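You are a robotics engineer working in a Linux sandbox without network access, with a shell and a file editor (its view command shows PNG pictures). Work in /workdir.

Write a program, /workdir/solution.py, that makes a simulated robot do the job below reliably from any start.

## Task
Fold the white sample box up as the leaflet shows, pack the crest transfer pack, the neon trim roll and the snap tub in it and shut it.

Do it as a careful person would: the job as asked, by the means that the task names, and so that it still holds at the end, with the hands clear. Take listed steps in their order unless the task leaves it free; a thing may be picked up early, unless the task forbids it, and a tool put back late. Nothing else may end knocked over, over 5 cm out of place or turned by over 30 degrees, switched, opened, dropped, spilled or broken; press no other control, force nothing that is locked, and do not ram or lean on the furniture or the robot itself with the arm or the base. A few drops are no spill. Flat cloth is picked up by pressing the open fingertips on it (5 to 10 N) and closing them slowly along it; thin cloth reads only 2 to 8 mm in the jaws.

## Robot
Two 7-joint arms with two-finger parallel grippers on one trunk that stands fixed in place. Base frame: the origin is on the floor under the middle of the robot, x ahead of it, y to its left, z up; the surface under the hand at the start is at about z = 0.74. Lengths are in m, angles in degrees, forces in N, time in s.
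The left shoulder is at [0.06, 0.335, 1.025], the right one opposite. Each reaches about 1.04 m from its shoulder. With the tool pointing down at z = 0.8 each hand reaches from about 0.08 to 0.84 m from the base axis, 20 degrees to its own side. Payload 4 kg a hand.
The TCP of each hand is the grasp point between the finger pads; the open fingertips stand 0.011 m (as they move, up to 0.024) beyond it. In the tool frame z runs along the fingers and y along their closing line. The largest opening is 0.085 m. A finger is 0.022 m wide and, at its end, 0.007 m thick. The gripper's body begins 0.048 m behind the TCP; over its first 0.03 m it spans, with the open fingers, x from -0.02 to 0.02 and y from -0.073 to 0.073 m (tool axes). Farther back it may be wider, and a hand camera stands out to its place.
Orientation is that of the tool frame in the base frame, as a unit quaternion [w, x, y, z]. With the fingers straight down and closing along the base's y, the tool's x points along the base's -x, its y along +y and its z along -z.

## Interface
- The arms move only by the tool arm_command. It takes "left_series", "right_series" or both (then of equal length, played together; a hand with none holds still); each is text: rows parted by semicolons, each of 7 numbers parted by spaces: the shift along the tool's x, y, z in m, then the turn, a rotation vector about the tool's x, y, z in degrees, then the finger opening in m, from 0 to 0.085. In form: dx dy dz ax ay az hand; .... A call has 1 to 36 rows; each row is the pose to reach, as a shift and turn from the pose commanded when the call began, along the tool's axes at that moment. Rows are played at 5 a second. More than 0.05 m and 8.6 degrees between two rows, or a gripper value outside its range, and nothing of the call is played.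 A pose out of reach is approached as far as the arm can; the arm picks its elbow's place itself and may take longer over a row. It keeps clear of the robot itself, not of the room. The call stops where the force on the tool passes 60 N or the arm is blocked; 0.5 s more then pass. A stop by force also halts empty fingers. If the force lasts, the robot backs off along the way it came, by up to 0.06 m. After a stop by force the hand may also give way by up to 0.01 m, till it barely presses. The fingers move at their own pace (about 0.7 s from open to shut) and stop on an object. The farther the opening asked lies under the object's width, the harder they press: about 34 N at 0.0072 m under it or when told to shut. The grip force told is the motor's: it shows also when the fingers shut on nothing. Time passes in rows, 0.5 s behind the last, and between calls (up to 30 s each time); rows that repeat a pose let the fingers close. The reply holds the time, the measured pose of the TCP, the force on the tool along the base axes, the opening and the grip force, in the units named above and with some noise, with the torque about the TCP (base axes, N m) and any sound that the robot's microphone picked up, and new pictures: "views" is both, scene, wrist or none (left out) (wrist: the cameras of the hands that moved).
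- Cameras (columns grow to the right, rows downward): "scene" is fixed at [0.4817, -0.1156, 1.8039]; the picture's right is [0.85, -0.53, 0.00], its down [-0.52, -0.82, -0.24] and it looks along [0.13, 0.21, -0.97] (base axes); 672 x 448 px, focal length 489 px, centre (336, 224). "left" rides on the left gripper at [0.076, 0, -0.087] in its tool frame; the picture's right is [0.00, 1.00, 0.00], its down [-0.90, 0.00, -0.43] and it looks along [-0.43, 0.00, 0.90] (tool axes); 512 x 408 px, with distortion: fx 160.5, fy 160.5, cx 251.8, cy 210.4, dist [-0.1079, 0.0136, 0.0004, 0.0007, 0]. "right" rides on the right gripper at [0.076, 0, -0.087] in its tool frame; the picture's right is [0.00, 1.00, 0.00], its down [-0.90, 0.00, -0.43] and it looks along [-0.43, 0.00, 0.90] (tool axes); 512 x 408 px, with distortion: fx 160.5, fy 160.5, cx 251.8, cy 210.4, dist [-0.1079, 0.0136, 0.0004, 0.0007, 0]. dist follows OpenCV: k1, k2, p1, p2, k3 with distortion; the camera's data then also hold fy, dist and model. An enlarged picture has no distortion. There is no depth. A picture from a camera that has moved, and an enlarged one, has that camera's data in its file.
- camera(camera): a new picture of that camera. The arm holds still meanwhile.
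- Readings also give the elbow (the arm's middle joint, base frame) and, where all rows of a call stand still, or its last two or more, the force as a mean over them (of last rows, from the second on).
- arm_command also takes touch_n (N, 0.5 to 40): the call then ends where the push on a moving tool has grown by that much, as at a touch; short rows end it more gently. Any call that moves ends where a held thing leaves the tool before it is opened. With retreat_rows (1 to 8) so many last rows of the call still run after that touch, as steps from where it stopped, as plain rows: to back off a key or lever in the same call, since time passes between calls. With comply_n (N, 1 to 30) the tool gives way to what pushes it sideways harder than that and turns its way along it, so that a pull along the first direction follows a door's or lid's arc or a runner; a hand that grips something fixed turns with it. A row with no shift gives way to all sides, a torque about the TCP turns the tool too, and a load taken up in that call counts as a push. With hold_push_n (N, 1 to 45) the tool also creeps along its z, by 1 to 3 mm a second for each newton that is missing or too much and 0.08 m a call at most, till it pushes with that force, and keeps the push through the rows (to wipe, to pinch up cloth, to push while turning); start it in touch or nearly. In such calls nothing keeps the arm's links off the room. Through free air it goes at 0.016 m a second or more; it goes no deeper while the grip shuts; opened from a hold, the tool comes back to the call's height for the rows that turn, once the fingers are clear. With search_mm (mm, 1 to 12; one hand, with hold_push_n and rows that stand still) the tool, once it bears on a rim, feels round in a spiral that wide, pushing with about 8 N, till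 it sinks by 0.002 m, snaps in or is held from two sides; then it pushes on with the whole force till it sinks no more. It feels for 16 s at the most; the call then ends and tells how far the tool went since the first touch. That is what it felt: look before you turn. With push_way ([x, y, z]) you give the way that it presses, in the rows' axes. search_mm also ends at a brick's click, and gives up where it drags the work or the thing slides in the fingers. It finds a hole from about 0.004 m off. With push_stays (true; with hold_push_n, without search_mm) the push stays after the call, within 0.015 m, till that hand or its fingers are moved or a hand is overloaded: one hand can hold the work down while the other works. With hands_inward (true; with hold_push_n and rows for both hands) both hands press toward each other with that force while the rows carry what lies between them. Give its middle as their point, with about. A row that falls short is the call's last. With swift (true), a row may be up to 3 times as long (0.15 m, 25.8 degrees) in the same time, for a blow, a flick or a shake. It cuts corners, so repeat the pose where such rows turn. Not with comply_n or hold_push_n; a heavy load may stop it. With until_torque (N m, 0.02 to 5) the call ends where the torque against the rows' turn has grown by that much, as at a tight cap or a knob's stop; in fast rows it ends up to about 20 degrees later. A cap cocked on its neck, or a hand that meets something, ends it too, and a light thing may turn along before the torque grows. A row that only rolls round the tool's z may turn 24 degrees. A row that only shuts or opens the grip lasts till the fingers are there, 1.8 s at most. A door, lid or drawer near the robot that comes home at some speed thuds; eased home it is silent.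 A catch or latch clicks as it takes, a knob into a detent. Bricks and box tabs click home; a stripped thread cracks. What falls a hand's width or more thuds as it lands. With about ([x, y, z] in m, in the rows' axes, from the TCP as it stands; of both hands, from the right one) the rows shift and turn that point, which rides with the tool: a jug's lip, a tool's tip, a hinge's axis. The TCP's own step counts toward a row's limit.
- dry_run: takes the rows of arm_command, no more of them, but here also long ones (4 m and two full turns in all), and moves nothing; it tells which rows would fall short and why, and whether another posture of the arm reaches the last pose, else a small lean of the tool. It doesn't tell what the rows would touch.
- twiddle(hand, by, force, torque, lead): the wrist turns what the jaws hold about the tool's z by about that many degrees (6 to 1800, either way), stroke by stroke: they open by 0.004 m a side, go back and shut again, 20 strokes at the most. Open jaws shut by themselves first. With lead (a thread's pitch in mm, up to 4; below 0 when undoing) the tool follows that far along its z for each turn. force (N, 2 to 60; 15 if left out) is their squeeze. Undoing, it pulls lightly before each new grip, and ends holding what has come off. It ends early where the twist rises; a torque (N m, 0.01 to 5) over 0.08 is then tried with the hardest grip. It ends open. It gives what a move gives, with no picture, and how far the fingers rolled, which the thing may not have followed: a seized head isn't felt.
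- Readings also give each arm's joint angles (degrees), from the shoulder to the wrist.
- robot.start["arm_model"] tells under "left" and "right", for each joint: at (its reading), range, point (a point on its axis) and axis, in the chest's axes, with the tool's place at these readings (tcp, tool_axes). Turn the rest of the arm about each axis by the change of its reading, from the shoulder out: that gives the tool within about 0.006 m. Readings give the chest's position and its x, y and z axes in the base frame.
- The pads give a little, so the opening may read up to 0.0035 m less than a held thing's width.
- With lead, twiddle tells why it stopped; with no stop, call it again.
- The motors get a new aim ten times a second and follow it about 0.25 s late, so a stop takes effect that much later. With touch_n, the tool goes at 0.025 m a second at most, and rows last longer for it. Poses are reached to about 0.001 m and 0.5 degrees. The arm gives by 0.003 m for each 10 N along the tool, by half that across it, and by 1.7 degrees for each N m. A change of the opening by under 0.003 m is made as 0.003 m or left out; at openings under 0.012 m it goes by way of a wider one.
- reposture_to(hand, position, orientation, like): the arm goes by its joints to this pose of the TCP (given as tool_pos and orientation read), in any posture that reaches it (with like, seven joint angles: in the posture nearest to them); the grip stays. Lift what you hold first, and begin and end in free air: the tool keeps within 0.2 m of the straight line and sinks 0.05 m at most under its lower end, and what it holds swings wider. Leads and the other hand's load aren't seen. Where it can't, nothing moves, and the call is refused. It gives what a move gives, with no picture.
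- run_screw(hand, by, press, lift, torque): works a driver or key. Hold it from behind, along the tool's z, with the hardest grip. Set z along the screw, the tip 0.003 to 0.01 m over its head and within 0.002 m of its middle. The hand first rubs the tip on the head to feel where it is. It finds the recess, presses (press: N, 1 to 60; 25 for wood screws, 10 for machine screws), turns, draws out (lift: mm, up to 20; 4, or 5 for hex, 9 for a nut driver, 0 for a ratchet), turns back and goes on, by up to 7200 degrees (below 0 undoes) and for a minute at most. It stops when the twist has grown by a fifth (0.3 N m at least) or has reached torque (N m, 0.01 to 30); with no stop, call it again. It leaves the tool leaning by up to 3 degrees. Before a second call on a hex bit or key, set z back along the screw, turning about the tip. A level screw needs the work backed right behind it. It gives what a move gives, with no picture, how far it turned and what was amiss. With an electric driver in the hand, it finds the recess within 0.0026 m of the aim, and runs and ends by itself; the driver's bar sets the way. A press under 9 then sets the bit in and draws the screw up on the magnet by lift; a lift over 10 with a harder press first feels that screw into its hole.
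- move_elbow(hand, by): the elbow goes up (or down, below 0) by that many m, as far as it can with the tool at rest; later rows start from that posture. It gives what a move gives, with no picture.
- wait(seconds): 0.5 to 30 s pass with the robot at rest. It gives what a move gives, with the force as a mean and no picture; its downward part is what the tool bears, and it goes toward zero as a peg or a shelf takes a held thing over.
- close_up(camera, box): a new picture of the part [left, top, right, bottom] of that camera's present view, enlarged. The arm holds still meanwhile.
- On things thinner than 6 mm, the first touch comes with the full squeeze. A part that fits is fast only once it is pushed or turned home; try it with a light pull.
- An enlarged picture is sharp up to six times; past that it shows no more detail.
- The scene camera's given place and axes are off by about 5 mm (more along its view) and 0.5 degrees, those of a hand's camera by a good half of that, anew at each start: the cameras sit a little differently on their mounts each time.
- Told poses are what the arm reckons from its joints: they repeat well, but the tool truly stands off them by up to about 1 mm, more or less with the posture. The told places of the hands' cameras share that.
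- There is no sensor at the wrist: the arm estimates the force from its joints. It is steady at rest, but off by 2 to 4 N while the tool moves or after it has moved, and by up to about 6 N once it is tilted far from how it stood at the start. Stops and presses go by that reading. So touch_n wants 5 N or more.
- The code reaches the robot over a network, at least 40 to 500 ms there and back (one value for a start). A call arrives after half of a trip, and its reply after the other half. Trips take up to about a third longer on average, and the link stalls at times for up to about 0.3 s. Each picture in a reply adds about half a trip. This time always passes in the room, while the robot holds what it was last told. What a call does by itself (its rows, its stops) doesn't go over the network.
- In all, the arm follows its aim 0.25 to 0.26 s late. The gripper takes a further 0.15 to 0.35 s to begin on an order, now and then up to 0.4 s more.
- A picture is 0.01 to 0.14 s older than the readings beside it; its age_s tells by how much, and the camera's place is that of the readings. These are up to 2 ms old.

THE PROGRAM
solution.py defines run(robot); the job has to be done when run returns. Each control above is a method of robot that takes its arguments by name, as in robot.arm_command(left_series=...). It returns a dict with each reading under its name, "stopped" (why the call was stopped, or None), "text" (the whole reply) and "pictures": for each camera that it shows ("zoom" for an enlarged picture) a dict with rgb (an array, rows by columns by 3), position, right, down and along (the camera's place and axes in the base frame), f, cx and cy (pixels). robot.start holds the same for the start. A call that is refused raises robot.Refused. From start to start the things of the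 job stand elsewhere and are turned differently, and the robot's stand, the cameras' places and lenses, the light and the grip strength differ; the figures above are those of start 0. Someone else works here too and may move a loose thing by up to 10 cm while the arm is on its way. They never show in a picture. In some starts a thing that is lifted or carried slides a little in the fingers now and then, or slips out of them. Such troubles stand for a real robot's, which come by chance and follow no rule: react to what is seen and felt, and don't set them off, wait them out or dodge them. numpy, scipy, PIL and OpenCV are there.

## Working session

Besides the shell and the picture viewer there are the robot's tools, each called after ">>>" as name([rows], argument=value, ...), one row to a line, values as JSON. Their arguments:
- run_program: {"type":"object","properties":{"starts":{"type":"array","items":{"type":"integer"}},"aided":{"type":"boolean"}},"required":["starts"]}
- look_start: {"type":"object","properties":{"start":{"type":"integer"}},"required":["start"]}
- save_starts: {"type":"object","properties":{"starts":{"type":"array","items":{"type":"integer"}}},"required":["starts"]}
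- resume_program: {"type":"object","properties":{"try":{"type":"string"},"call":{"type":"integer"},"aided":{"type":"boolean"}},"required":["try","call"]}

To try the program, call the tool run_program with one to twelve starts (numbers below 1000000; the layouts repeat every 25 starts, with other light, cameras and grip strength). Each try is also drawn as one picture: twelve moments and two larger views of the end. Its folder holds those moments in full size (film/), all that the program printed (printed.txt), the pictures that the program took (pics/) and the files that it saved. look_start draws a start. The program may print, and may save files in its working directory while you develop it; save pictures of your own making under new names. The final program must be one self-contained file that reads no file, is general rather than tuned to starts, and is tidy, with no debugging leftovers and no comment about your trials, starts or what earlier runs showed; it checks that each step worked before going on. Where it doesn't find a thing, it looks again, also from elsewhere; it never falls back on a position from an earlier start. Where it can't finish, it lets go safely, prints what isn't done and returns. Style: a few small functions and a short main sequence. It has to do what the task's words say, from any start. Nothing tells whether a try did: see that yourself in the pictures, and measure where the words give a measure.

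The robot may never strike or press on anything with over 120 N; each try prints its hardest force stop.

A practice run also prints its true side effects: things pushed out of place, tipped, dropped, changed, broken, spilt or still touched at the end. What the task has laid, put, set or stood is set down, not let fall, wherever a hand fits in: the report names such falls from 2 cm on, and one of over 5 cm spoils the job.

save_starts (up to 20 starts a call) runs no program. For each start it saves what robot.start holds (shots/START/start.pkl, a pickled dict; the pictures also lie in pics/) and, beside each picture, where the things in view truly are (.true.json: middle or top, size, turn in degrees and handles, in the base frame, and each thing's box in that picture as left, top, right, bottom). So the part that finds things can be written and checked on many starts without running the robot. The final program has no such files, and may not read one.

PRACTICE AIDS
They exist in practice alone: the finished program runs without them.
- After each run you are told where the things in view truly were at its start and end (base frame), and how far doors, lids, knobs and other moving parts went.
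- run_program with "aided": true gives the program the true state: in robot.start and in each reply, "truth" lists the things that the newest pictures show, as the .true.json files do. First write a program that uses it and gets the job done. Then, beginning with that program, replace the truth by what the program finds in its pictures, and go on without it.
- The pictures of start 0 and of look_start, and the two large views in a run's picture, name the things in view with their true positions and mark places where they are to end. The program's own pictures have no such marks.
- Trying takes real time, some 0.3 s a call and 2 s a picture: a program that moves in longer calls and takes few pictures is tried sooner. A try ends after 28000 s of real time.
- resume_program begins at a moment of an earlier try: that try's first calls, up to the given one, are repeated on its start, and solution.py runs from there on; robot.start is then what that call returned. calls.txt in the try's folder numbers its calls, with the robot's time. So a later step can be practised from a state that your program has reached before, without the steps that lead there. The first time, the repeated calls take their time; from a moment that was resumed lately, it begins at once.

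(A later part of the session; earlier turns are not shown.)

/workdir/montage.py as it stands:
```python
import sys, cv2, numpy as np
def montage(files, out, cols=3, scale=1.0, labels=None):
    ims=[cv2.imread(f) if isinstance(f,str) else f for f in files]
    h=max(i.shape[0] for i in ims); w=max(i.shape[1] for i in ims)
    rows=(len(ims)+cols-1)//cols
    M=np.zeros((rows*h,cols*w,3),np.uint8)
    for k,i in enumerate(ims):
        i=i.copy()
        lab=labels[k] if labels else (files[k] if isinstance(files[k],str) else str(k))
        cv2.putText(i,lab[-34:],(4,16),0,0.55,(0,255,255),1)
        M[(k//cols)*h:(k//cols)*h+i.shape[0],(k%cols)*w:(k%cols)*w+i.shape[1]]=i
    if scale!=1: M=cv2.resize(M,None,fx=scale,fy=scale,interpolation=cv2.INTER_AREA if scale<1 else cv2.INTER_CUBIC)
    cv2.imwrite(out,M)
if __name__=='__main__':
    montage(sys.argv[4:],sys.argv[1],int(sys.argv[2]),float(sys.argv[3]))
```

View /workdir/view/m0.png

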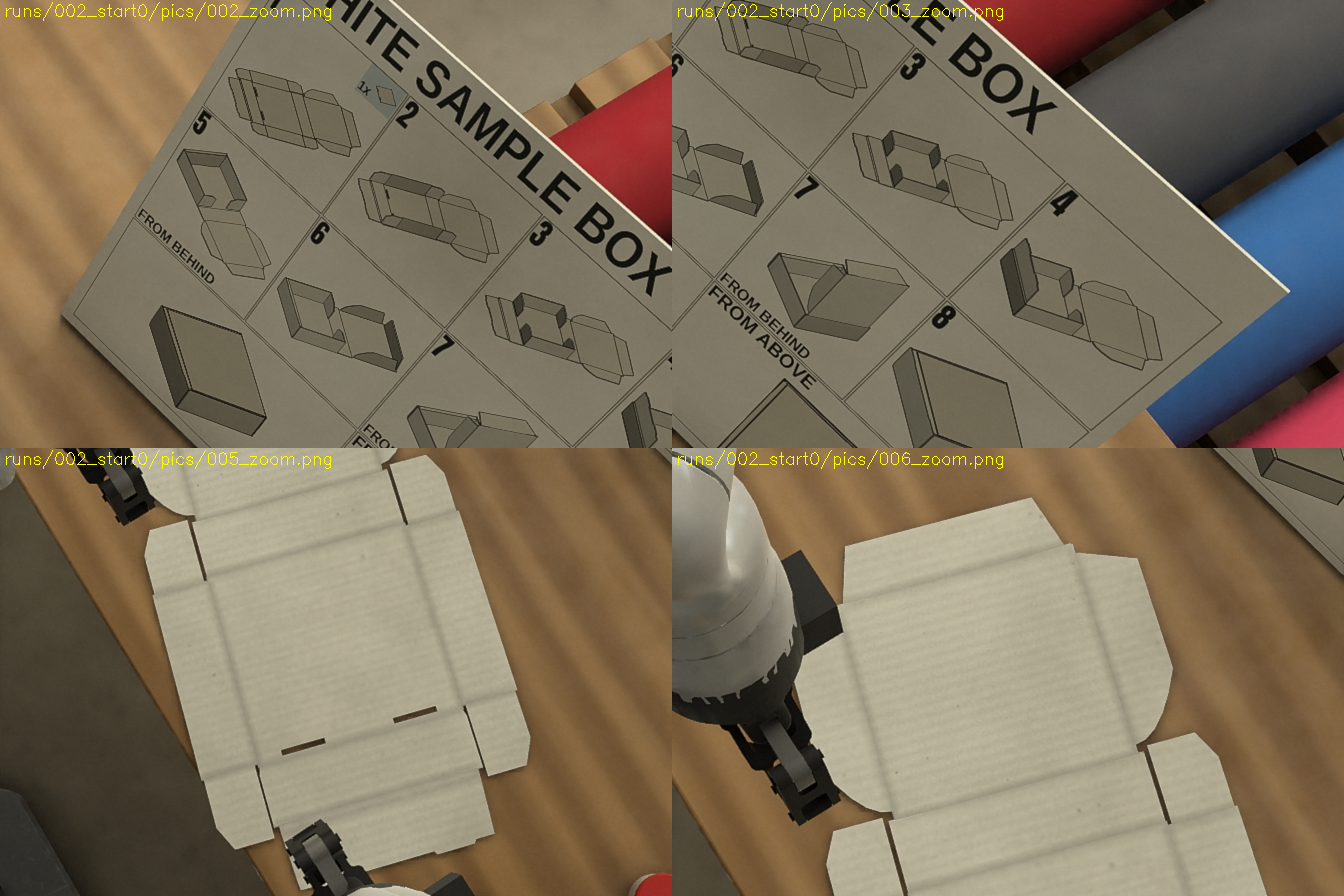

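View /workdir/shots/19/pics/000_scene.png

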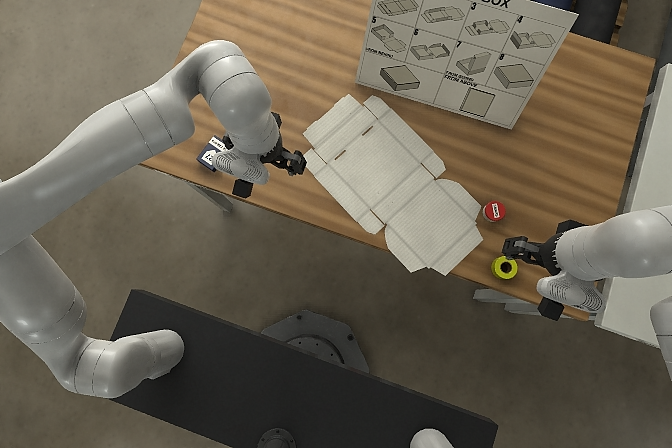

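```bash
cd /workdir; cat > solution.py <<'E'
import numpy as np
def run(robot):
    x0,y0=300,12
    robot.close_up(camera="scene", box=[305,15,425,95])
    robot.close_up(camera="scene", box=[410,20,530,100])
    robot.close_up(camera="scene", box=[305,50,425,130])
    robot.close_up(camera="scene", box=[405,55,525,135])
    robot.close_up(camera="scene", box=[215,130,470,320])
    print(robot.start['truth'])
E
```

```text
(no output)
```

>>> run_program(starts=[5], aided=true)

```text
start 5: the program ran to its end; ended at 2 s after 5 calls; force stops 0; side effects: none; picture: runs/003_start5/film.png
truly, at the start (base frame, m): white sample box middle [0.605, -0.087, 0.741], turned -14.0 degrees; crest transfer pack middle [0.805, 0.371, 0.751], turned 87.0 degrees; white sample box inside top [0.606, -0.085, 0.743], turned -14.0 degrees; neon trim roll middle [0.701, -0.373, 0.752], turned -72.0 degrees; snap tub middle [0.568, -0.292, 0.755], turned 94.0 degrees; white sample box inner wall middle [0.567, -0.242, 0.741], turned to 0.0 degrees (shut 90.0, open 0.0); white sample box left front ear middle [0.472, -0.165, 0.741], turned to -0.0 degrees (shut 90.0, open 0.0); white sample box wall top middle [0.573, -0.216, 0.741], turned to -0.0 degrees (shut 90.0, open 0.0); white sample box front wall middle [0.58, -0.19, 0.741], turned to -0.0 degrees (shut 90.0, open 0.0); white sample box left lid wing middle [0.558, 0.14, 0.741], turned to 0.0 degrees (shut 90.0, open 0.0); white sample box left back ear middle [0.523, 0.042, 0.741], turned to 0.0 degrees (shut 90.0, open 0.0); white sample box left side middle [0.498, -0.061, 0.741], turned to 0.0 degrees (shut 90.0, open 0.0); white sample box right front ear middle [0.687, -0.218, 0.741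], turned to -0.0 degrees (shut 90.0, open 0.0); white sample box lid middle [0.655, 0.113, 0.741], turned to 0.0 degrees (shut 90.0, open 0.0); white sample box back wall middle [0.631, 0.016, 0.741], turned to -0.0 degrees (shut 90.0, open 0.0); white sample box lid flap middle [0.678, 0.206, 0.741], turned to 0.0 degrees (shut 90.0, open 0.0)
truly, at the end (base frame, m): white sample box middle [0.605, -0.087, 0.741], turned -14.0 degrees; crest transfer pack middle [0.805, 0.371, 0.751], turned 87.0 degrees; white sample box inside top [0.606, -0.085, 0.743], turned -14.0 degrees; neon trim roll middle [0.701, -0.373, 0.752], turned -72.0 degrees; snap tub middle [0.568, -0.292, 0.755], turned 94.0 degrees; white sample box inner wall middle [0.567, -0.242, 0.741], turned to 0.0 degrees (shut 90.0, open 0.0); white sample box left front ear middle [0.472, -0.165, 0.741], turned to -0.0 degrees (shut 90.0, open 0.0); white sample box wall top middle [0.573, -0.216, 0.741], turned to -0.0 degrees (shut 90.0, open 0.0); white sample box front wall middle [0.58, -0.19, 0.741], turned to -0.0 degrees (shut 90.0, open 0.0); white sample box left lid wing middle [0.558, 0.14, 0.741], turned to 0.0 degrees (shut 90.0, open 0.0); white sample box left back ear middle [0.523, 0.042, 0.741], turned to 0.0 degrees (shut 90.0, open 0.0); white sample box left side middle [0.498, -0.061, 0.741], turned to 0.0 degrees (shut 90.0, open 0.0); white sample box right front ear middle [0.687, -0.218, 0.741], turned to -0.0 degrees (shut 90.0, open 0.0); white sample box lid middle [0.655, 0.113, 0.741], turned to 0.0 degrees (shut 90.0, open 0.0); white sample box back wall middle [0.631, 0.016, 0.741], turned to -0.0 degrees (shut 90.0, open 0.0); white sample box lid flap middle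 [0.678, 0.206, 0.741], turned to 0.0 degrees (shut 90.0, open 0.0)
truly, parts that move: white sample box inner wall turns from 90 (shut) to 0 (open) degrees: 0 at the start, 0 to 0 on the way, 0 at the end; white sample box left front ear turns from 90 (shut) to 0 (open) degrees: -0 at the start, -0 to -0 on the way, -0 at the end; white sample box wall top turns from 90 (shut) to 0 (open) degrees: -0 at the start, -0 to -0 on the way, -0 at the end; white sample box front wall turns from 90 (shut) to 0 (open) degrees: -0 at the start, -0 to -0 on the way, -0 at the end; white sample box left lid wing turns from 90 (shut) to 0 (open) degrees: 0 at the start, 0 to 0 on the way, 0 at the end; white sample box left back ear turns from 90 (shut) to 0 (open) degrees: 0 at the start, 0 to 0 on the way, 0 at the end; white sample box left side turns from 90 (shut) to 0 (open) degrees: 0 at the start, 0 to 0 on the way, 0 at the end; white sample box right front ear turns from 90 (shut) to 0 (open) degrees: -0 at the start, -0 to -0 on the way, -0 at the end
ilt': 0, 'foot_top_z': [0.74, 0.765]}, {'name': 'snap tub', 'centre': [0.568, -0.292, 0.755], 'size': [0.048, 0.048, 0.03], 'yaw': 94.0, 'tilt': 0, 'foot_top_z': [0.74, 0.77]}, {'name': 'white sample box inner wall', 'centre': [0.567, -0.242, 0.741], 'handles': [[0.563, -0.258, 0.741]], 'moves': 'turns', 'axis': [-0.97, 0.24, 0.0], 'pivot': [0.573, -0.219, 0.741], 'now': 0.0, 'shut_open': [90.0, 0.0]}, {'name': 'white sample box left front ear', 'centre': [0.472, -0.165, 0.741], 'handles': [[0.476, -0.189, 0.741]], 'moves': 'turns', 'axis': [-0.97, 0.24, 0.0], 'pivot': [0.479, -0.136, 0.741], 'now': -0.0, 'shut_open': [90.0, 0.0]}, {'name': 'white sample box wall top', 'centre': [0.573, -0.216, 0.741], 'moves': 'turns',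 'axis': [-0.97, 0.24, 0.0], 'pivot': [0.574, -0.213, 0.741], 'now': -0.0, 'shut_open': [90.0, 0.0]}, {'name': 'white sample box front wall', 'centre': [0.58, -0.19, 0.741], 'moves': 'turns', 'axis': [-0.97, 0.24, 0.0], 'pivot': [0.586, -0.166, 0.741], 'now': -0.0, 'shut_open': [90.0, 0.0]}, {'name': 'white sample box left lid wing', 'centre': [0.558, 0.14, 0.741], 'handles': [[0.547, 0.154, 0.741]], 'moves': 'turns', 'axis': [0.24, 0.97, 0.0], 'pivot': [0.575, 0.133, 0.741], 'now': 0.0, 'shut_open': [90.0, 0.0]}, {'name': 'white sample box left back ear', 'centre': [0.523, 0.042, 0.741], 'handles': [[0.537, 0.059, 0.741]], 'moves': 'turns', 'axis': [0.97, -0.24, 0.0], 'pivot': [0.516, 0.016, 0.741], 'now': 0.0, 'shut_open': [90.0, 0.0]}, {'name': 'white sample box left side', 'centre': [0.498, -0.061, 0.741], 'moves': 'turns', 'axis': [0.24, 0.97, 0.0], 'pivot': [0.521, -0.066, 0.741], 'now': 0.0, 'shut_open': [90.0, 0.0]}, {'name': 'white sample box right front ear', 'centre': [0.687, -0.218, 0.741], 'handles': [[0.677, -0.239, 0.741]], 'moves': 'turns', 'axis': [-0.97, 0.24, 0.0], 'pivot': [0.695, -0.19, 0.741], 'now': -0.0, 'shut_open': [90.0, 0.0]}, {'name': 'white sample box lid', 'centre': [0.655, 0.113, 0.741], 'moves': 'turns', 'axis': [0.97, -0.24, 0.0], 'pivot': [0.636, 0.039, 0.741], 'now': 0.0, 'shut_open': [90.0, 0.0]}, {'name': 'white sample box back wall', 'centre': [0.631, 0.016, 0.741], 'moves': 'turns', 'axis': [0.97, -0.24, 0.0], 'pivot': [0.625, -0.008, 0.741], 'now': -0.0, 'shut_open': [90.0, 0.0]}, {'name': 'white sample box lid flap', 'centre': [0.678, 0.206, 0.741], 'handles': [[0.681, 0.218, 0.741]], 'moves': 'turns', 'axis': [0.97, -0.24, 0.0], 'pivot': [0.673, 0.187, 0.741], 'now': 0.0, 'shut_open': [90.0, 0.0]}]
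```

```bash
cd /workdir; python3 montage.py view/m0.png 2 1 runs/003_start5/pics/00{1,2,3,4}_zoom.png; python3 - <<'E'
import json,glob,numpy as np
from collections import defaultdict
acc=defaultdict(list)
for s in range(20):
    T={}
    for f in glob.glob(f'shots/{s}/pics/*.true.json'):
        for t in json.load(open(f))['things']: T[t['name']]=t
    b=T['white sample box']; a=np.radians(b['yaw'])
    # refine yaw using lid flap
    R=np.array([[np.cos(a),np.sin(a)],[-np.sin(a),np.cos(a)]])
    for n,t in T.items():
        if n.startswith('white'):
            for k in ('centre','pivot','top'):
                if k in t: acc[(n[17:],k)].append(R@(np.array(t[k][:2])-b['centre'][:2]))
            if 'handles' in t: acc[(n[17:],'handle')].append(R@(np.array(t['handles'][0][:2])-b['centre'][:2]))
for k in sorted(acc):
    v=np.array(acc[k])*1000; print(k,len(v),v.mean(0).round(1),v.std(0).round(1))
E
```

```text
('', 'centre') 20 [0. 0.] [0. 0.]
('back wall', 'centre') 20 [1.000e-01 1.058e+02] [0.6 0.5]
('back wall', 'pivot') 20 [ 0.  81.6] [0.6 0.4]
('front wall', 'centre') 16 [  -0.  -105.9] [0.8 0.4]
('front wall', 'pivot') 16 [  0.1 -81.7] [0.7 0.4]
('inner wall', 'centre') 18 [ 1.000e-01 -1.599e+02] [0.9 0.4]
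('inner wall', 'handle') 18 [ 1.000e-01 -1.758e+02] [1.  0.4]
('inner wall', 'pivot') 18 [ 1.000e-01 -1.365e+02] [0.8 0.5]
('inside', 'top') 20 [0.1 1.7] [0.3 0.5]
('left back ear', 'centre') 19 [-110.5  105.3] [0.6 0.7]
('left back ear', 'handle') 19 [-100.8  125.7] [0.7 0.7]
('left back ear', 'pivot') 19 [-111.4   78.3] [0.6 0.8]
('left front ear', 'centre') 19 [-110.5 -107.4] [0.6 0.7]
('left front ear', 'handle') 19 [-100.9 -130.1] [0.7 0.6]
('left front ear', 'pivot') 19 [-111.3  -78.2] [0.5 0.8]
('left lid wing', 'centre') 20 [-100.4  209.4] [1.1 0.6]
('left lid wing', 'handle') 20 [-114.   220.4] [1.1 0.7]
('left lid wing', 'pivot') 20 [-82.  206.3] [1.  0.7]
('left side', 'centre') 19 [-110.8   -0. ] [0.4 0.8]
('left side', 'pivot') 19 [-86.6   0. ] [0.4 0.6]
('lid', 'centre') 20 [  0.  206.3] [1.1 0.3]
('lid', 'pivot') 20 [ -0.  129.6] [0.7 0.4]
('lid flap', 'centre') 19 [1.000e-01 3.023e+02] [1.7 0.4]
('lid flap', 'handle') 19 [ -0.  314.6] [1.5 0.5]
('lid flap', 'pivot') 19 [ -0.  282.6] [1.5 0.4]
('right back ear', 'centre') 6 [110.4 105.4] [0.4 0.5]
('right back ear', 'handle') 6 [106.4 125.9] [0.8 0.2]
('right back ear', 'pivot') 6 [111.1  78.2] [0.5 0.4]
('right front ear', 'centre') 7 [ 110.3 -107.5] [0.4 0.5]
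('right front ear', 'handle') 7 [ 106.2 -130.3] [0.5 0.6]
('right front ear', 'pivot') 7 [111.4 -78.2] [0.4 0.7]
('right lid wing', 'centre') 14 [100.5 209.3] [1.1 0.6]
('right lid wing', 'handle') 14 [114.  220.3] [1.2 0.5]
('right lid wing', 'pivot') 14 [ 81.9 206.4] [1.  0.4]
('right side', 'centre') 4 [110.8  -0.2] [0.2 0.5]
('right side', 'pivot') 4 [86.4 -0.3] [0.2 0.4]
('wall top', 'centre') 19 [  -0.  -133.2] [0.7 0.3]
('wall top', 'pivot') 19 [ 1.000e-01 -1.296e+02] [0.7 0.4]
```

View /workdir/view/m0.png

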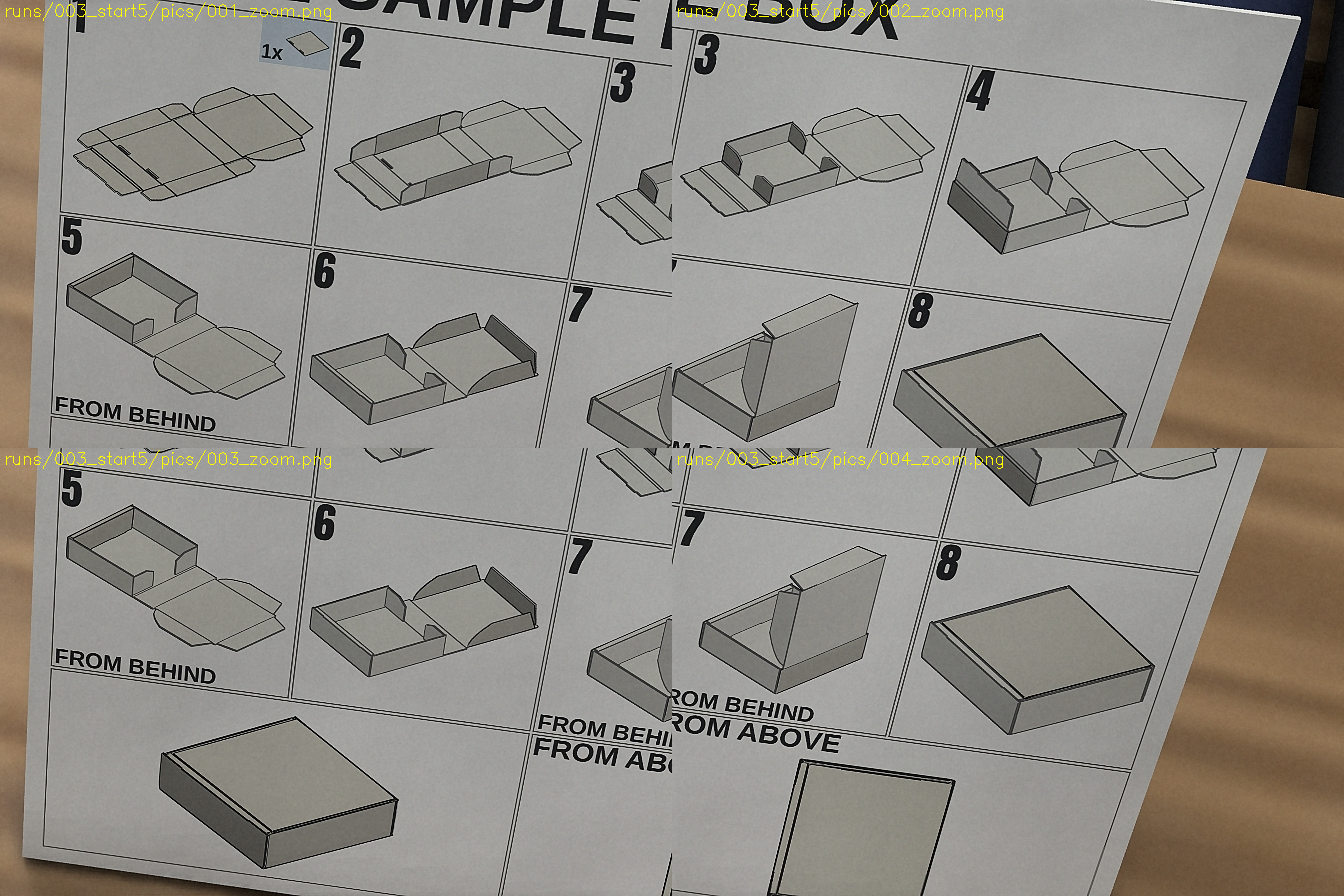

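```bash
cd /workdir; cat > rect.py <<'E'
import json,cv2,numpy as np
def load(p):
    c=json.load(open(p+'.json')); c['rgb']=cv2.imread(p+'.png')[:,:,::-1]; return c
def project(c,P):
    d=P-np.array(c['position']); z=d@np.array(c['along']); x=d@np.array(c['right'])/z; y=d@np.array(c['down'])/z
    if 'dist' in c and c['dist'] is not None:
        k1,k2,p1,p2,k3=c['dist']; r2=x*x+y*y; k=1+k1*r2+k2*r2**2+k3*r2**3
        x,y=x*k+2*p1*x*y+p2*(r2+2*x*x), y*k+p1*(r2+2*y*y)+2*p2*x*y
    return np.stack([c['cx']+c['f']*x,c['cy']+c.get('fy',c['f'])*y],-1)
def rect(c,cx,cy,yaw,z,vr,ur,s):
    # image x = v (box y), image y = u (box x)
    v,u=np.meshgrid(np.arange(vr[0],vr[1],1/s)/1000,np.arange(ur[0],ur[1],1/s)/1000)
    a=np.radians(yaw)
    P=np.stack([cx+u*np.cos(a)-v*np.sin(a),cy+u*np.sin(a)+v*np.cos(a),0*u+z],-1)
    q=project(c,P).astype(np.float32)
    return cv2.remap(np.ascontiguousarray(c['rgb']),q[...,0],q[...,1],cv2.INTER_CUBIC)
E
python3 - <<'E'
from rect import *
c=load('runs/003_start5/pics/005_zoom')
s=3
im=rect(c,0.605,-0.087,-14,0.743,(-210,350),(-160,160),s)[:,:,::-1].copy()
for v in range(-200,350,20):
    x=(v+210)*s; cv2.line(im,(x,0),(x,12),(0,255,255),1); cv2.putText(im,str(v),(x-14,26),0,0.4,(0,255,255),1)
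    for u in range(-160,160,20): cv2.circle(im,(x,(u+160)*s),1,(0,0,255),-1)
for u in range(-160,160,20):
    y=(u+160)*s; cv2.putText(im,str(u),(0,y+4),0,0.4,(0,255,255),1)
cv2.imwrite('view/m0.png',im)
E
```

```text
(no output)
```

View /workdir/view/m0.png

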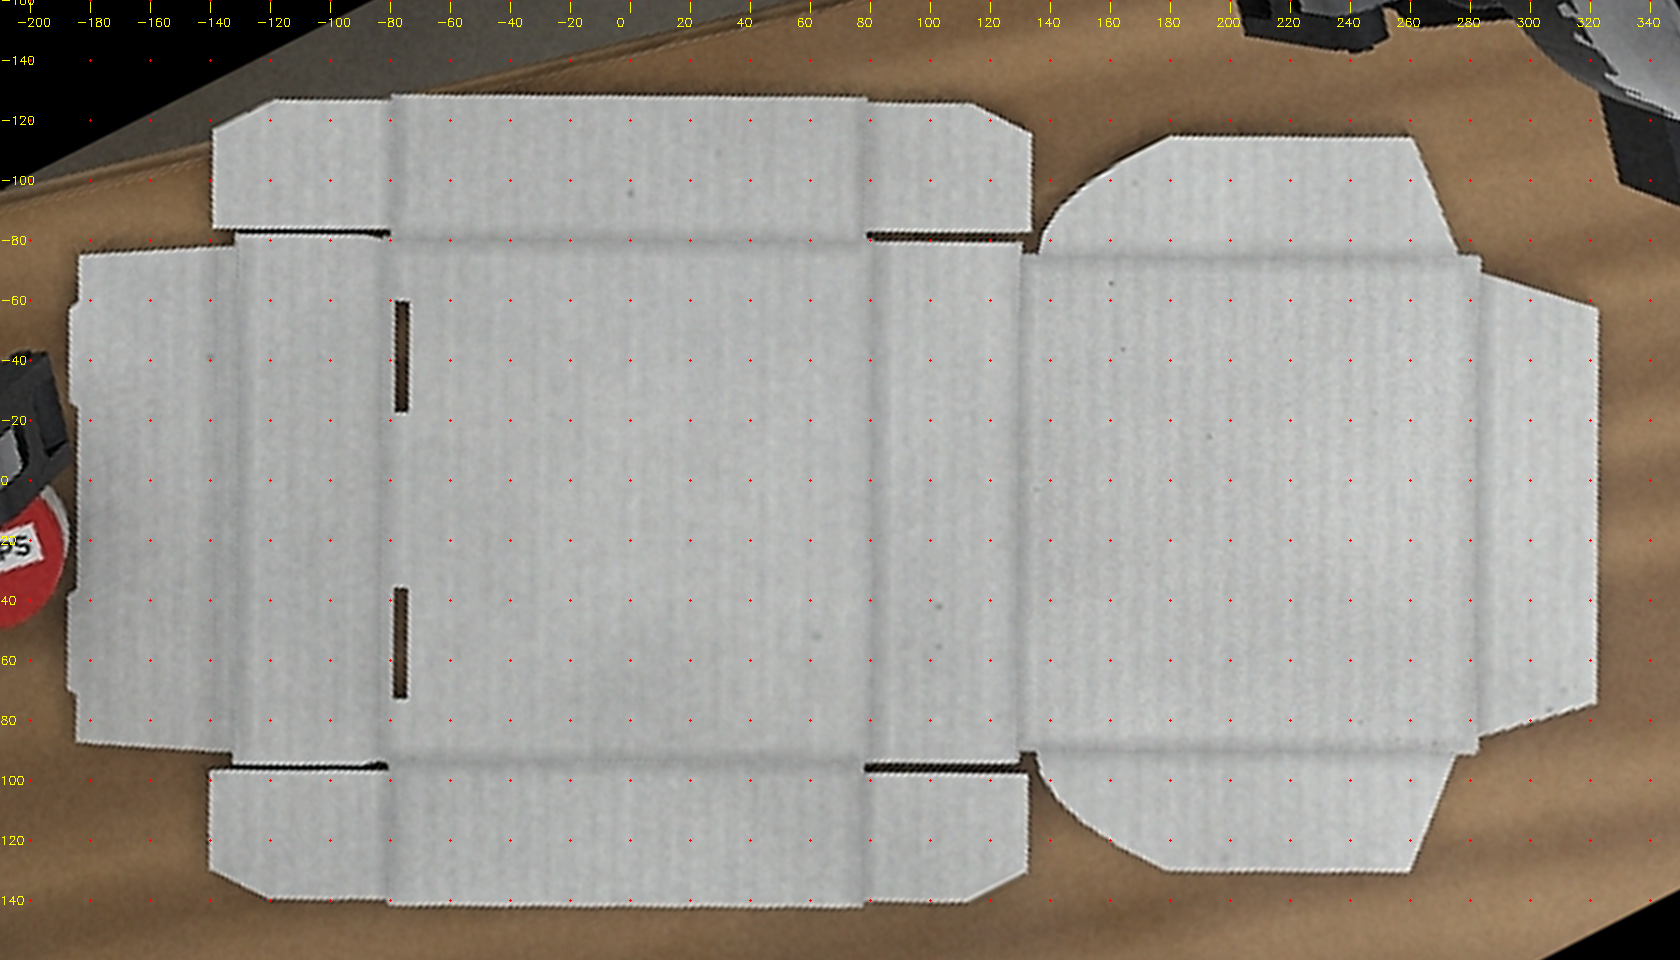

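```bash
cd /workdir
cat > lib.py <<'E'
import numpy as np, time
from scipy.spatial.transform import Rotation as Rot, Slerp
np.set_printoptions(precision=4, suppress=True, linewidth=160)
HANDS=('left','right')
def quat_R(q): return Rot.from_quat([q[1],q[2],q[3],q[0]]).as_matrix()
def R_quat(R):
    x,y,z,w=Rot.from_matrix(R).as_quat(); return [float(w),float(x),float(y),float(z)]
def rot(axis,deg): 
    a=np.array(axis,float); return Rot.from_rotvec(a/np.linalg.norm(a)*np.radians(deg)).as_matrix()
DOWN=np.diag([-1.,1,-1])
class Bot:
    def __init__(s,robot):
        s.robot=robot; s.r=robot.start; s.cmd={}
        for h in HANDS: s.sync(h, s.r[h+'_gripper_width'])
    def meas(s,h): return np.array(s.r[h+'_tool_pos']),quat_R(s.r[h+'_orientation'])
    def sync(s,h,w=None):
        p,R=s.meas(h); s.cmd[h]=(p,R,min(max(s.cmd[h][2] if w is None else w,0),.085))
    def force(s,h): return np.array(s.r[h+'_contact_force'])
    def play(s,rows,**kw):
        a={}
        for h,rr in rows.items():
            p0,R0,_=s.cmd[h]
            a[h+'_series']='; '.join(' '.join('%.5f'%x for x in [*(R0.T@(p-p0)),*Rot.from_matrix(R0.T@R).as_rotvec(degrees=True),w]) for p,R,w in rr)
        s.r=s.robot.arm_command(**a,**kw)
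        for h,rr in rows.items():
            s.cmd[h]=rr[-1]
            if s.r['stopped']: s.sync(h)
        return s.r
    def move(s,paths,step=.045,turn=8,**kw):
        n=max(len(p) for p in paths.values()); rows={h:[] for h in paths}; last={h:s.cmd[h] for h in paths}
        for i in range(n):
            tg={h:paths[h][min(i,len(paths[h])-1)] for h in paths}
            k=max(max(np.linalg.norm(tg[h][0]-last[h][0])/step,np.degrees(Rot.from_matrix(last[h][1].T@tg[h][1]).magnitude())/turn) for h in paths)
            k=max(1,int(np.ceil(k-1e-6)))
            for h in paths:
                rv=Rot.from_matrix(last[h][1].T@tg[h][1]).as_rotvec()
                for j in range(1,k+1):
                    rows[h].append((last[h][0]+(tg[h][0]-last[h][0])*j/k,last[h][1]@Rot.from_rotvec(rv*j/k).as_matrix(),tg[h][2]))
                last[h]=tg[h]
        N=len(next(iter(rows.values())))
        for i in range(0,N,36):
            r=s.play({h:rr[i:i+36] for h,rr in rows.items()},**kw)
            if r['stopped']: break
        return r
    def show(s,tag=''):
        o=[tag,'t=%.1f'%s.r['time']]
        for h in HANDS:
            p,R=s.meas(h); o.append('%s p%s err%s %.1fdeg F%s w%.4f'%(h[0],p,np.round((p-s.cmd[h][0])*1e3,1),np.degrees(Rot.from_matrix(R.T@s.cmd[h][1]).magnitude()),np.round(s.force(h),1),s.r[h+'_gripper_width']))
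        if s.r['stopped']: o.append('STOP '+s.r['stopped'])
        print(*o)
E
cat > solution.py <<'E'
import os,sys
print(os.getcwd(), __file__ if '__file__' in globals() else None)
sys.path.insert(0,'/workdir')
from lib import *
def run(robot):
    b=Bot(robot)
    t0=time.time()
    b.move({'left':[(np.array([.55,.30,.95]),DOWN,.085)],'right':[(np.array([.62,-.05,.85]),DOWN,0)]}); b.show('a'); print(b.r['text']); print([k for k in b.r])
    b.move({'right':[(np.array([.62,-.05,.78]),DOWN,0)]}); b.show('b')
    b.move({'right':[(np.array([.62,-.05,.75]),DOWN,0)]},step=.002,touch_n=6); b.show('touch'); print(b.r['text'])
    b.r=robot.wait(seconds=.5); b.show('wait')
    p=b.cmd['right'][0]
    b.move({'right':[(p+[0,0,.01],DOWN,0)]}); b.show('up10')
    for d in (2,1,0,-1,-2,-4):
        b.move({'right':[(p+[0,0,d/1e3],DOWN,0)]*3}); b.show('d%d'%d)
    b.move({'right':[(p+[0,0,.03],DOWN,0)]}); b.show('up')
    b.move({'right':[(p+[0,0,.03],DOWN,.085)]}); b.show('open')
    b.move({'right':[(p+[0,0,-.03],DOWN,.085)]},step=.002,touch_n=6); b.show('touch open')
    b.move({'right':[(p+[0,0,.05],DOWN,.085)]}); b.show('up')
    print('real',time.time()-t0)
    # look at the right gripper with the left camera
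    RL=rot([1,0,0],-65)@rot([0,0,1],-90)@DOWN
    b.move({'left':[(np.array([.62,.25,.93]),RL,.085)]}); b.show('look')
    for yaw in (0,90):
      for w in (.085,.04,0):
        b.move({'right':[(np.array([.62,-.05,.85]),rot([0,0,1],yaw)@DOWN,w)]*3}); b.show('w')
        robot.camera(camera='left')
    print('real',time.time()-t0)
E
```

```text
(no output)
```

>>> run_program(starts=[4])

```text
start 4: the program ran to its end; ended at 39 s after 28 calls; force stops 0; side effects: none; picture: runs/004_start4/film.png
truly, at the start (base frame, m): white sample box middle [0.623, -0.027, 0.741], turned -3.0 degrees; crest transfer pack middle [0.646, 0.374, 0.751], turned 122.0 degrees; white sample box inside top [0.623, -0.025, 0.743], turned -3.0 degrees; neon trim roll middle [0.701, -0.276, 0.752], turned -178.0 degrees; snap tub middle [0.622, -0.385, 0.755], turned 4.0 degrees; white sample box left lid wing middle [0.535, 0.188, 0.741], turned to 0.0 degrees (shut 90.0, open 0.0); white sample box left back ear middle [0.519, 0.085, 0.741], turned to 0.0 degrees (shut 90.0, open 0.0); white sample box lid middle [0.635, 0.179, 0.741], turned to 0.0 degrees (shut 90.0, open 0.0); white sample box lid flap middle [0.641, 0.275, 0.741], turned to 0.0 degrees (shut 90.0, open 0.0); white sample box back wall middle [0.629, 0.079, 0.741], turned to -0.0 degrees (shut 90.0, open 0.0); white sample box left side middle [0.512, -0.02, 0.741], turned to 0.0 degrees (shut 90.0, open 0.0); white sample box left front ear middle [0.506, -0.127, 0.741], turned to -0.0 degrees (shut 90.0, open 0.0); white sample box right lid wing middle [0.735, 0.176, 0.741], turned to 0.0 degrees (shut 90.0, open 0.0); white sample box right back ear middle [0.739, 0.072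, 0.741], turned to 0.0 degrees (shut 90.0, open 0.0); white sample box inner wall middle [0.613, -0.186, 0.741], turned to 0.0 degrees (shut 90.0, open 0.0); white sample box wall top middle [0.615, -0.16, 0.741], turned to -0.0 degrees (shut 90.0, open 0.0)
truly, at the end (base frame, m): white sample box middle [0.623, -0.026, 0.742], turned -3.0 degrees; crest transfer pack middle [0.646, 0.374, 0.751], turned 122.0 degrees; white sample box inside top [0.623, -0.025, 0.743], turned -3.0 degrees; neon trim roll middle [0.701, -0.276, 0.752], turned -178.0 degrees; snap tub middle [0.622, -0.385, 0.755], turned 4.0 degrees; white sample box front wall middle [0.617, -0.132, 0.742], turned to 0.0 degrees (shut 90.0, open 0.0); white sample box wall top middle [0.615, -0.159, 0.742], turned to -0.0 degrees (shut 90.0, open 0.0); white sample box left side middle [0.512, -0.02, 0.742], turned to 0.0 degrees (shut 90.0, open 0.0); white sample box right side middle [0.733, -0.033, 0.742], turned to 0.0 degrees (shut 90.0, open 0.0); white sample box back wall middle [0.629, 0.079, 0.742], turned to 0.0 degrees (shut 90.0, open 0.0); white sample box inner wall middle [0.613, -0.186, 0.742], turned to -0.0 degrees (shut 90.0, open 0.0); white sample box left front ear middle [0.506, -0.127, 0.742], turned to 0.0 degrees (shut 90.0, open 0.0); white sample box right front ear middle [0.727, -0.14, 0.742], turned to 0.0 degrees (shut 90.0, open 0.0); white sample box left back ear middle [0.519, 0.085, 0.742], turned to 0.0 degrees (shut 90.0, open 0.0); white sample box right back ear middle [0.739, 0.072, 0.742], turned to 0.0 degrees (shut 90.0, open 0.0); white sample box lid flap middle [0.641, 0.275, 0.741], turned to 0.0 degrees (shut 90.0, open 0.0)
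truly, parts that move: white sample box left lid wing turns from 90 (shut) to 0 (open) degrees: 0 at the start, 0 to 0 on the way, 0 at the end; white sample box left back ear turns from 90 (shut) to 0 (open) degrees: 0 at the start, 0 to 0 on the way, 0 at the end; white sample box lid turns from 90 (shut) to 0 (open) degrees: 0 at the start, 0 to 0 on the way, 0 at the end; white sample box lid flap turns from 90 (shut) to 0 (open) degrees: 0 at the start, 0 to 0 on the way, 0 at the end; white sample box back wall turns from 90 (shut) to 0 (open) degrees: -0 at the start, -0 to -0 on the way, 0 at the end; white sample box left side turns from 90 (shut) to 0 (open) degrees: 0 at the start, 0 to 0 on the way, 0 at the end; white sample box left front ear turns from 90 (shut) to 0 (open) degrees: -0 at the start, -0 to -0 on the way, 0 at the end; white sample box right lid wing turns from 90 (shut) to 0 (open) degrees: 0 at the start, 0 to 0 on the way, 0 at the end
.1] 0.5deg F[ 0.2 -0.6  5.2] w0.0000
d-2 t=13.5 l p[0.55   0.3003 0.9499] err[ 0.   0.3 -0.1] 0.1deg F[-1.2 -1.1  0.6] w0.0851 r p[ 0.62   -0.0499  0.7675] err[-0.1  0.1  2.1] 0.5deg F[-0.3 -1.   6.9] w0.0000
d-4 t=14.7 l p[0.5499 0.3003 0.95  ] err[-0.1  0.3  0. ] 0.1deg F[-1.4 -1.1  0.6] w0.0851 r p[ 0.62   -0.0499  0.7674] err[-0.1  0.1  4. ] 0.5deg F[-1.6 -1.8 10. ] w0.0000
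up t=15.6 l p[0.5501 0.3003 0.9499] err[ 0.1  0.3 -0.1] 0.1deg F[-1.  -0.9  0.2] w0.0851 r p[ 0.6202 -0.0508  0.7974] err[ 0.1 -0.8  0. ] 0.5deg F[-0.3  0.4  2.1] w0.0000
open t=17.1 l p[0.5501 0.3003 0.9499] err[ 0.1  0.3 -0.1] 0.1deg F[-0.9 -0.7  0.3] w0.0851 r p[ 0.62   -0.0502  0.7966] err[-0.1 -0.2 -0.8] 0.5deg F[ 2.  -0.4  2.5] w0.0851
touch open t=22.8 l p[0.5501 0.3003 0.9499] err[ 0.1  0.3 -0.1] 0.1deg F[-1.1 -0.5  0. ] w0.0851 r p[ 0.6203 -0.0502  0.7545] err[0. 0. 0.] 0.0deg F[-0.7 -1.8  1.6] w0.0851 STOP stopped in row 25 (right hand): the force on the tool changed by as much as was asked; the commanded pose now lies on the row's line, as far along as the tool got
up t=23.8 l p[0.5501 0.3003 0.9498] err[ 0.1  0.3 -0.2] 0.1deg F[-1.3 -0.9 -0.3] w0.0851 r p[ 0.6196 -0.0498  0.8163] err[-0.5  0.2 -1.1] 0.2deg F[ 3.1  0.1 -0.9] w0.0851
real 24.074301719665527
look t=26.9 l p[0.5913 0.2722 0.938 ] err[-28.7  22.2   8. ] 44.8deg F[-0.6  0.3  0.6] w0.0851 r p[ 0.6199 -0.0499  0.8161] err[-0.2  0.1 -1.3] 0.3deg F[ 3.1  0.9 -1.1] w0.0851
w t=28.0 l p[0.5911 0.2717 0.9382] err[-28.9  21.7   8.2] 44.9deg F[-0.4  0.   0.7] w0.0851 r p[ 0.6196 -0.0502  0.8492] err[-0.4 -0.2 -0.8] 0.3deg F[ 3.5 -0.4  0.5] w0.0851
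w t=29.9 l p[0.5911 0.2717 0.9382] err[-28.9  21.7   8.2] 44.9deg F[-0.3  0.1  0.6] w0.0851 r p[ 0.6195 -0.0503  0.8489] err[-0.5 -0.3 -1.1] 0.3deg F[ 3.3 -0.5  0.5] w0.0407
w t=31.9 l p[0.5911 0.2717 0.9382] err[-28.9  21.7   8.2] 44.9deg F[-0.5  0.1  0.7] w0.0851 r p[ 0.6195 -0.0502  0.8489] err[-0.5 -0.2 -1.1] 0.3deg F[ 3.4 -0.5  0.4] w0.0000
w t=34.9 l p[0.5911 0.2717 0.9381] err[-28.9  21.7   8.1] 44.9deg F[-0.3  0.3  0.7] w0.0851 r p[ 0.6198 -0.0503  0.8486] err[-0.2 -0.3 -1.4] 32.5deg F[3.4 0.4 1.6] w0.0849
w t=37.0 l p[0.5911 0.2717 0.9382] err[-28.9  21.7   8.2] 44.9deg F[-0.5  0.2  0.5] w0.0851 r p[ 0.6197 -0.0501  0.8489] err[-0.3 -0.1 -1.1] 32.5deg F[3.4 0.2 1.6] w0.0396
w t=38.9 l p[0.5911 0.2717 0.9382] err[-28.9  21.7   8.2] 44.9deg F[-0.1  0.1  0.6] w0.0851 r p[ 0.6198 -0.0502  0.8489] err[-0.2 -0.2 -1.1] 32.5deg F[3.4 0.3 1.7] w0.0000
real 38.208765745162964
```

```bash
cd /workdir; cut -c1-330 runs/004_start4/printed.txt | head -48; head -c 1200 runs/004_start4/calls.txt; ls runs/004_start4/pics
```

```text
/workdir/runs/004_start4 solution.py
a t=2.3 l p[0.5502 0.3008 0.9496] err[ 0.2  0.8 -0.4] 0.1deg F[-1.1 -1.2  0.4] w0.0851 r p[ 0.6191 -0.0497  0.8482] err[-0.9  0.3 -1.8] 0.3deg F[ 0.4 -2.1  0.6] w0.0000
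time: 2.3
left_tool_pos: [0.5502, 0.3008, 0.9496]
left_orientation: [-0.001, 0.0, 1.0, 0.0]
left_contact_force: [-1.1, -1.2, 0.4]
left_ft_torque: [0.21, -0.4, 0.07]
left_gripper_width: 0.0851
left_grip_force: 0.1
left_joint angles: [-18.1, 34.1, -35.4, 84.6, 20.5, 67.9, 159.6]
left_elbow: [0.279, 0.409, 1.3751]
right_tool_pos: [0.6191, -0.0497, 0.8482]
right_orientation: [-0.001, 0.002, 1.0, 0.001]
right_contact_force: [0.4, -2.1, 0.6]
right_ft_torque: [0.41, 0.05, 0.24]
right_gripper_width: 0.0
right_grip_force: 20.3
right_joint angles: [12.5, 57.5, -34.5, 58.9, 30.1, 71.6, 136.6]
right_elbow: [0.406, -0.2599, 1.254]
left joints allow a turn about the tool's z of: [50.0, -360.0]
right joints allow a turn about the tool's z of: [350.0, -50.0]
chest position: [-0.0001, -0.0001, 1.0249]
chest axes: [[1.0, 0.0001, 0.0], [-0.0001, 1.0, 0.0], [0.0, 0.0, 1.0]]
['stopped', 'text', 'time', 'left_tool_pos', 'left_orientation', 'left_contact_force', 'left_ft_torque', 'left_gripper_width', 'left_grip_force', 'left_joint angles', 'left_elbow', 'right_tool_pos', 'right_orientation', 'right_contact_force', 'right_ft_torque', 'right_gripper_width', 'right_grip_force', 'right_joint angles', 'ri
b t=3.3 l p[0.55   0.3004 0.95  ] err[0.  0.4 0. ] 0.1deg F[-1.2 -1.2  0.6] w0.0851 r p[ 0.6201 -0.0505  0.7799] err[ 0.1 -0.5 -0.1] 0.3deg F[ 0.6 -0.9 -0.1] w0.0000
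touch t=5.7 l p[0.5501 0.3003 0.9499] err[ 0.1  0.3 -0.1] 0.1deg F[-1.3 -1.1  0.5] w0.0851 r p[ 0.6201 -0.05    0.7674] err[0. 0. 0.] 0.0deg F[-0.4  1.3  0.9] w0.0000 STOP stopped in row 9 (right hand): the force on the tool changed by as much as was asked; the commanded pose now lies on the row's line, as far along as the tool 
time: 5.7
left_tool_pos: [0.5501, 0.3003, 0.9499]
left_orientation: [0.0, 0.001, 1.0, 0.0]
left_contact_force: [-1.3, -1.1, 0.5]
left_ft_torque: [0.22, -0.41, 0.08]
left_gripper_width: 0.0851
left_grip_force: 0.0
left_joint angles: [-18.1, 34.0, -35.4, 84.6, 20.5, 67.9, 159.6]
left_elbow: [0.2788, 0.4081, 1.3761]
right_tool_pos: [0.6201, -0.05, 0.7674]
right_orientation: [0.0, 0.002, 1.0, 0.002]
right_contact_force: [-0.4, 1.3, 0.9]
right_ft_torque: [0.04, 0.02, 0.29]
right_gripper_width: 0.0
right_grip_force: 18.2
right_joint angles: [12.7, 63.1, -32.5, 62.6, 32.5, 62.5, 134.7]
right_elbow: [0.4261, -0.2539, 1.2179]
right joints allow a turn about the tool's z of: [360.0, -50.0]
chest position: [-0.0001, -0.0001, 1.0249]
chest axes: [[1.0, 0.0, 0.0], [0.0, 1.0, 0.0], [0.0, 0.0, 1.0]]
stopped in row 9 (right hand): the force on the tool changed by as much as was asked; the commanded pose now lies on the row's line, as far along as the tool got
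wait t=6.8 l p[0.5501 0.3003 0.9499] err[ 0.1  0.3 -0.1] 0.1deg F[-1.2 -1.2  0.5] w0.0851 r p[ 0.6201 -0.05    0.7674] err[0. 0. 0.] 0.0deg F[-0.3  1.1  0.7] w0.0000
1 2.3 s arm_command
2 3.3 s arm_command
3 5.7 s arm_command
4 6.8 s wait
5 7.6 s arm_command
6 8.8 s arm_command
7 9.9 s arm_command
8 11.1 s arm_command
9 12.3 s arm_command
10 13.5 s arm_command
11 14.7 s arm_command
12 15.6 s arm_command
13 17.1 s arm_command
14 22.8 s arm_command
15 23.8 s arm_command
16 26.9 s arm_command
17 28.0 s arm_command
18 28.1 s camera
19 29.9 s arm_command
20 30.0 s camera
21 31.9 s arm_command
22 31.9 s camera
23 34.9 s arm_command
24 35.0 s camera
25 37.0 s arm_command
26 37.1 s camera
27 38.9 s arm_command
28 39.0 s camera
000_left.json
000_left.png
000_right.json
000_right.png
000_scene.json
000_scene.png
023_left.json
023_left.png
025_left.json
025_left.png
027_left.json
027_left.png
030_left.json
030_left.png
032_left.json
032_left.png
034_left.json
034_left.png
```

```bash
cd /workdir; python3 montage.py view/m0.png 3 1 runs/004_start4/pics/0{23,25,27,30,32,34}_left.png; sed -n 48,56p runs/004_start4/printed.txt | cut -c1-260
```

```text
wait t=6.8 l p[0.5501 0.3003 0.9499] err[ 0.1  0.3 -0.1] 0.1deg F[-1.2 -1.2  0.5] w0.0851 r p[ 0.6201 -0.05    0.7674] err[0. 0. 0.] 0.0deg F[-0.3  1.1  0.7] w0.0000
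up10 t=7.6 l p[0.5501 0.3003 0.9499] err[ 0.1  0.3 -0.1] 0.1deg F[-1.3 -1.2  0.6] w0.0851 r p[ 0.6195 -0.0505  0.7771] err[-0.6 -0.5 -0.3] 0.5deg F[ 1.7 -0.1  0.3] w0.0000
d2 t=8.8 l p[0.5501 0.3003 0.9499] err[ 0.1  0.3 -0.1] 0.1deg F[-1.2 -1.3  0.4] w0.0851 r p[ 0.62   -0.05    0.7691] err[-0.1  0.  -0.3] 0.5deg F[ 1.2 -0.6  2.3] w0.0000
d1 t=9.9 l p[0.5501 0.3003 0.9499] err[ 0.1  0.3 -0.1] 0.1deg F[-1.3 -1.2  0.6] w0.0851 r p[ 0.6199 -0.0501  0.7681] err[-0.2 -0.1 -0.3] 0.5deg F[ 0.9 -0.3  3.2] w0.0000
d0 t=11.1 l p[0.5501 0.3003 0.9499] err[ 0.1  0.3 -0.1] 0.1deg F[-1.1 -1.2  0.6] w0.0851 r p[ 0.62   -0.05    0.7676] err[-0.1  0.   0.2] 0.5deg F[ 0.8 -0.2  3.3] w0.0000
d-1 t=12.3 l p[0.5501 0.3003 0.9499] err[ 0.1  0.3 -0.1] 0.1deg F[-1.3 -1.5  0.4] w0.0851 r p[ 0.62   -0.05    0.7675] err[-0.1  0.   1.1] 0.5deg F[ 0.2 -0.6  5.2] w0.0000
d-2 t=13.5 l p[0.55   0.3003 0.9499] err[ 0.   0.3 -0.1] 0.1deg F[-1.2 -1.1  0.6] w0.0851 r p[ 0.62   -0.0499  0.7675] err[-0.1  0.1  2.1] 0.5deg F[-0.3 -1.   6.9] w0.0000
d-4 t=14.7 l p[0.5499 0.3003 0.95  ] err[-0.1  0.3  0. ] 0.1deg F[-1.4 -1.1  0.6] w0.0851 r p[ 0.62   -0.0499  0.7674] err[-0.1  0.1  4. ] 0.5deg F[-1.6 -1.8 10. ] w0.0000
up t=15.6 l p[0.5501 0.3003 0.9499] err[ 0.1  0.3 -0.1] 0.1deg F[-1.  -0.9  0.2] w0.0851 r p[ 0.6202 -0.0508  0.7974] err[ 0.1 -0.8  0. ] 0.5deg F[-0.3  0.4  2.1] w0.0000
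```

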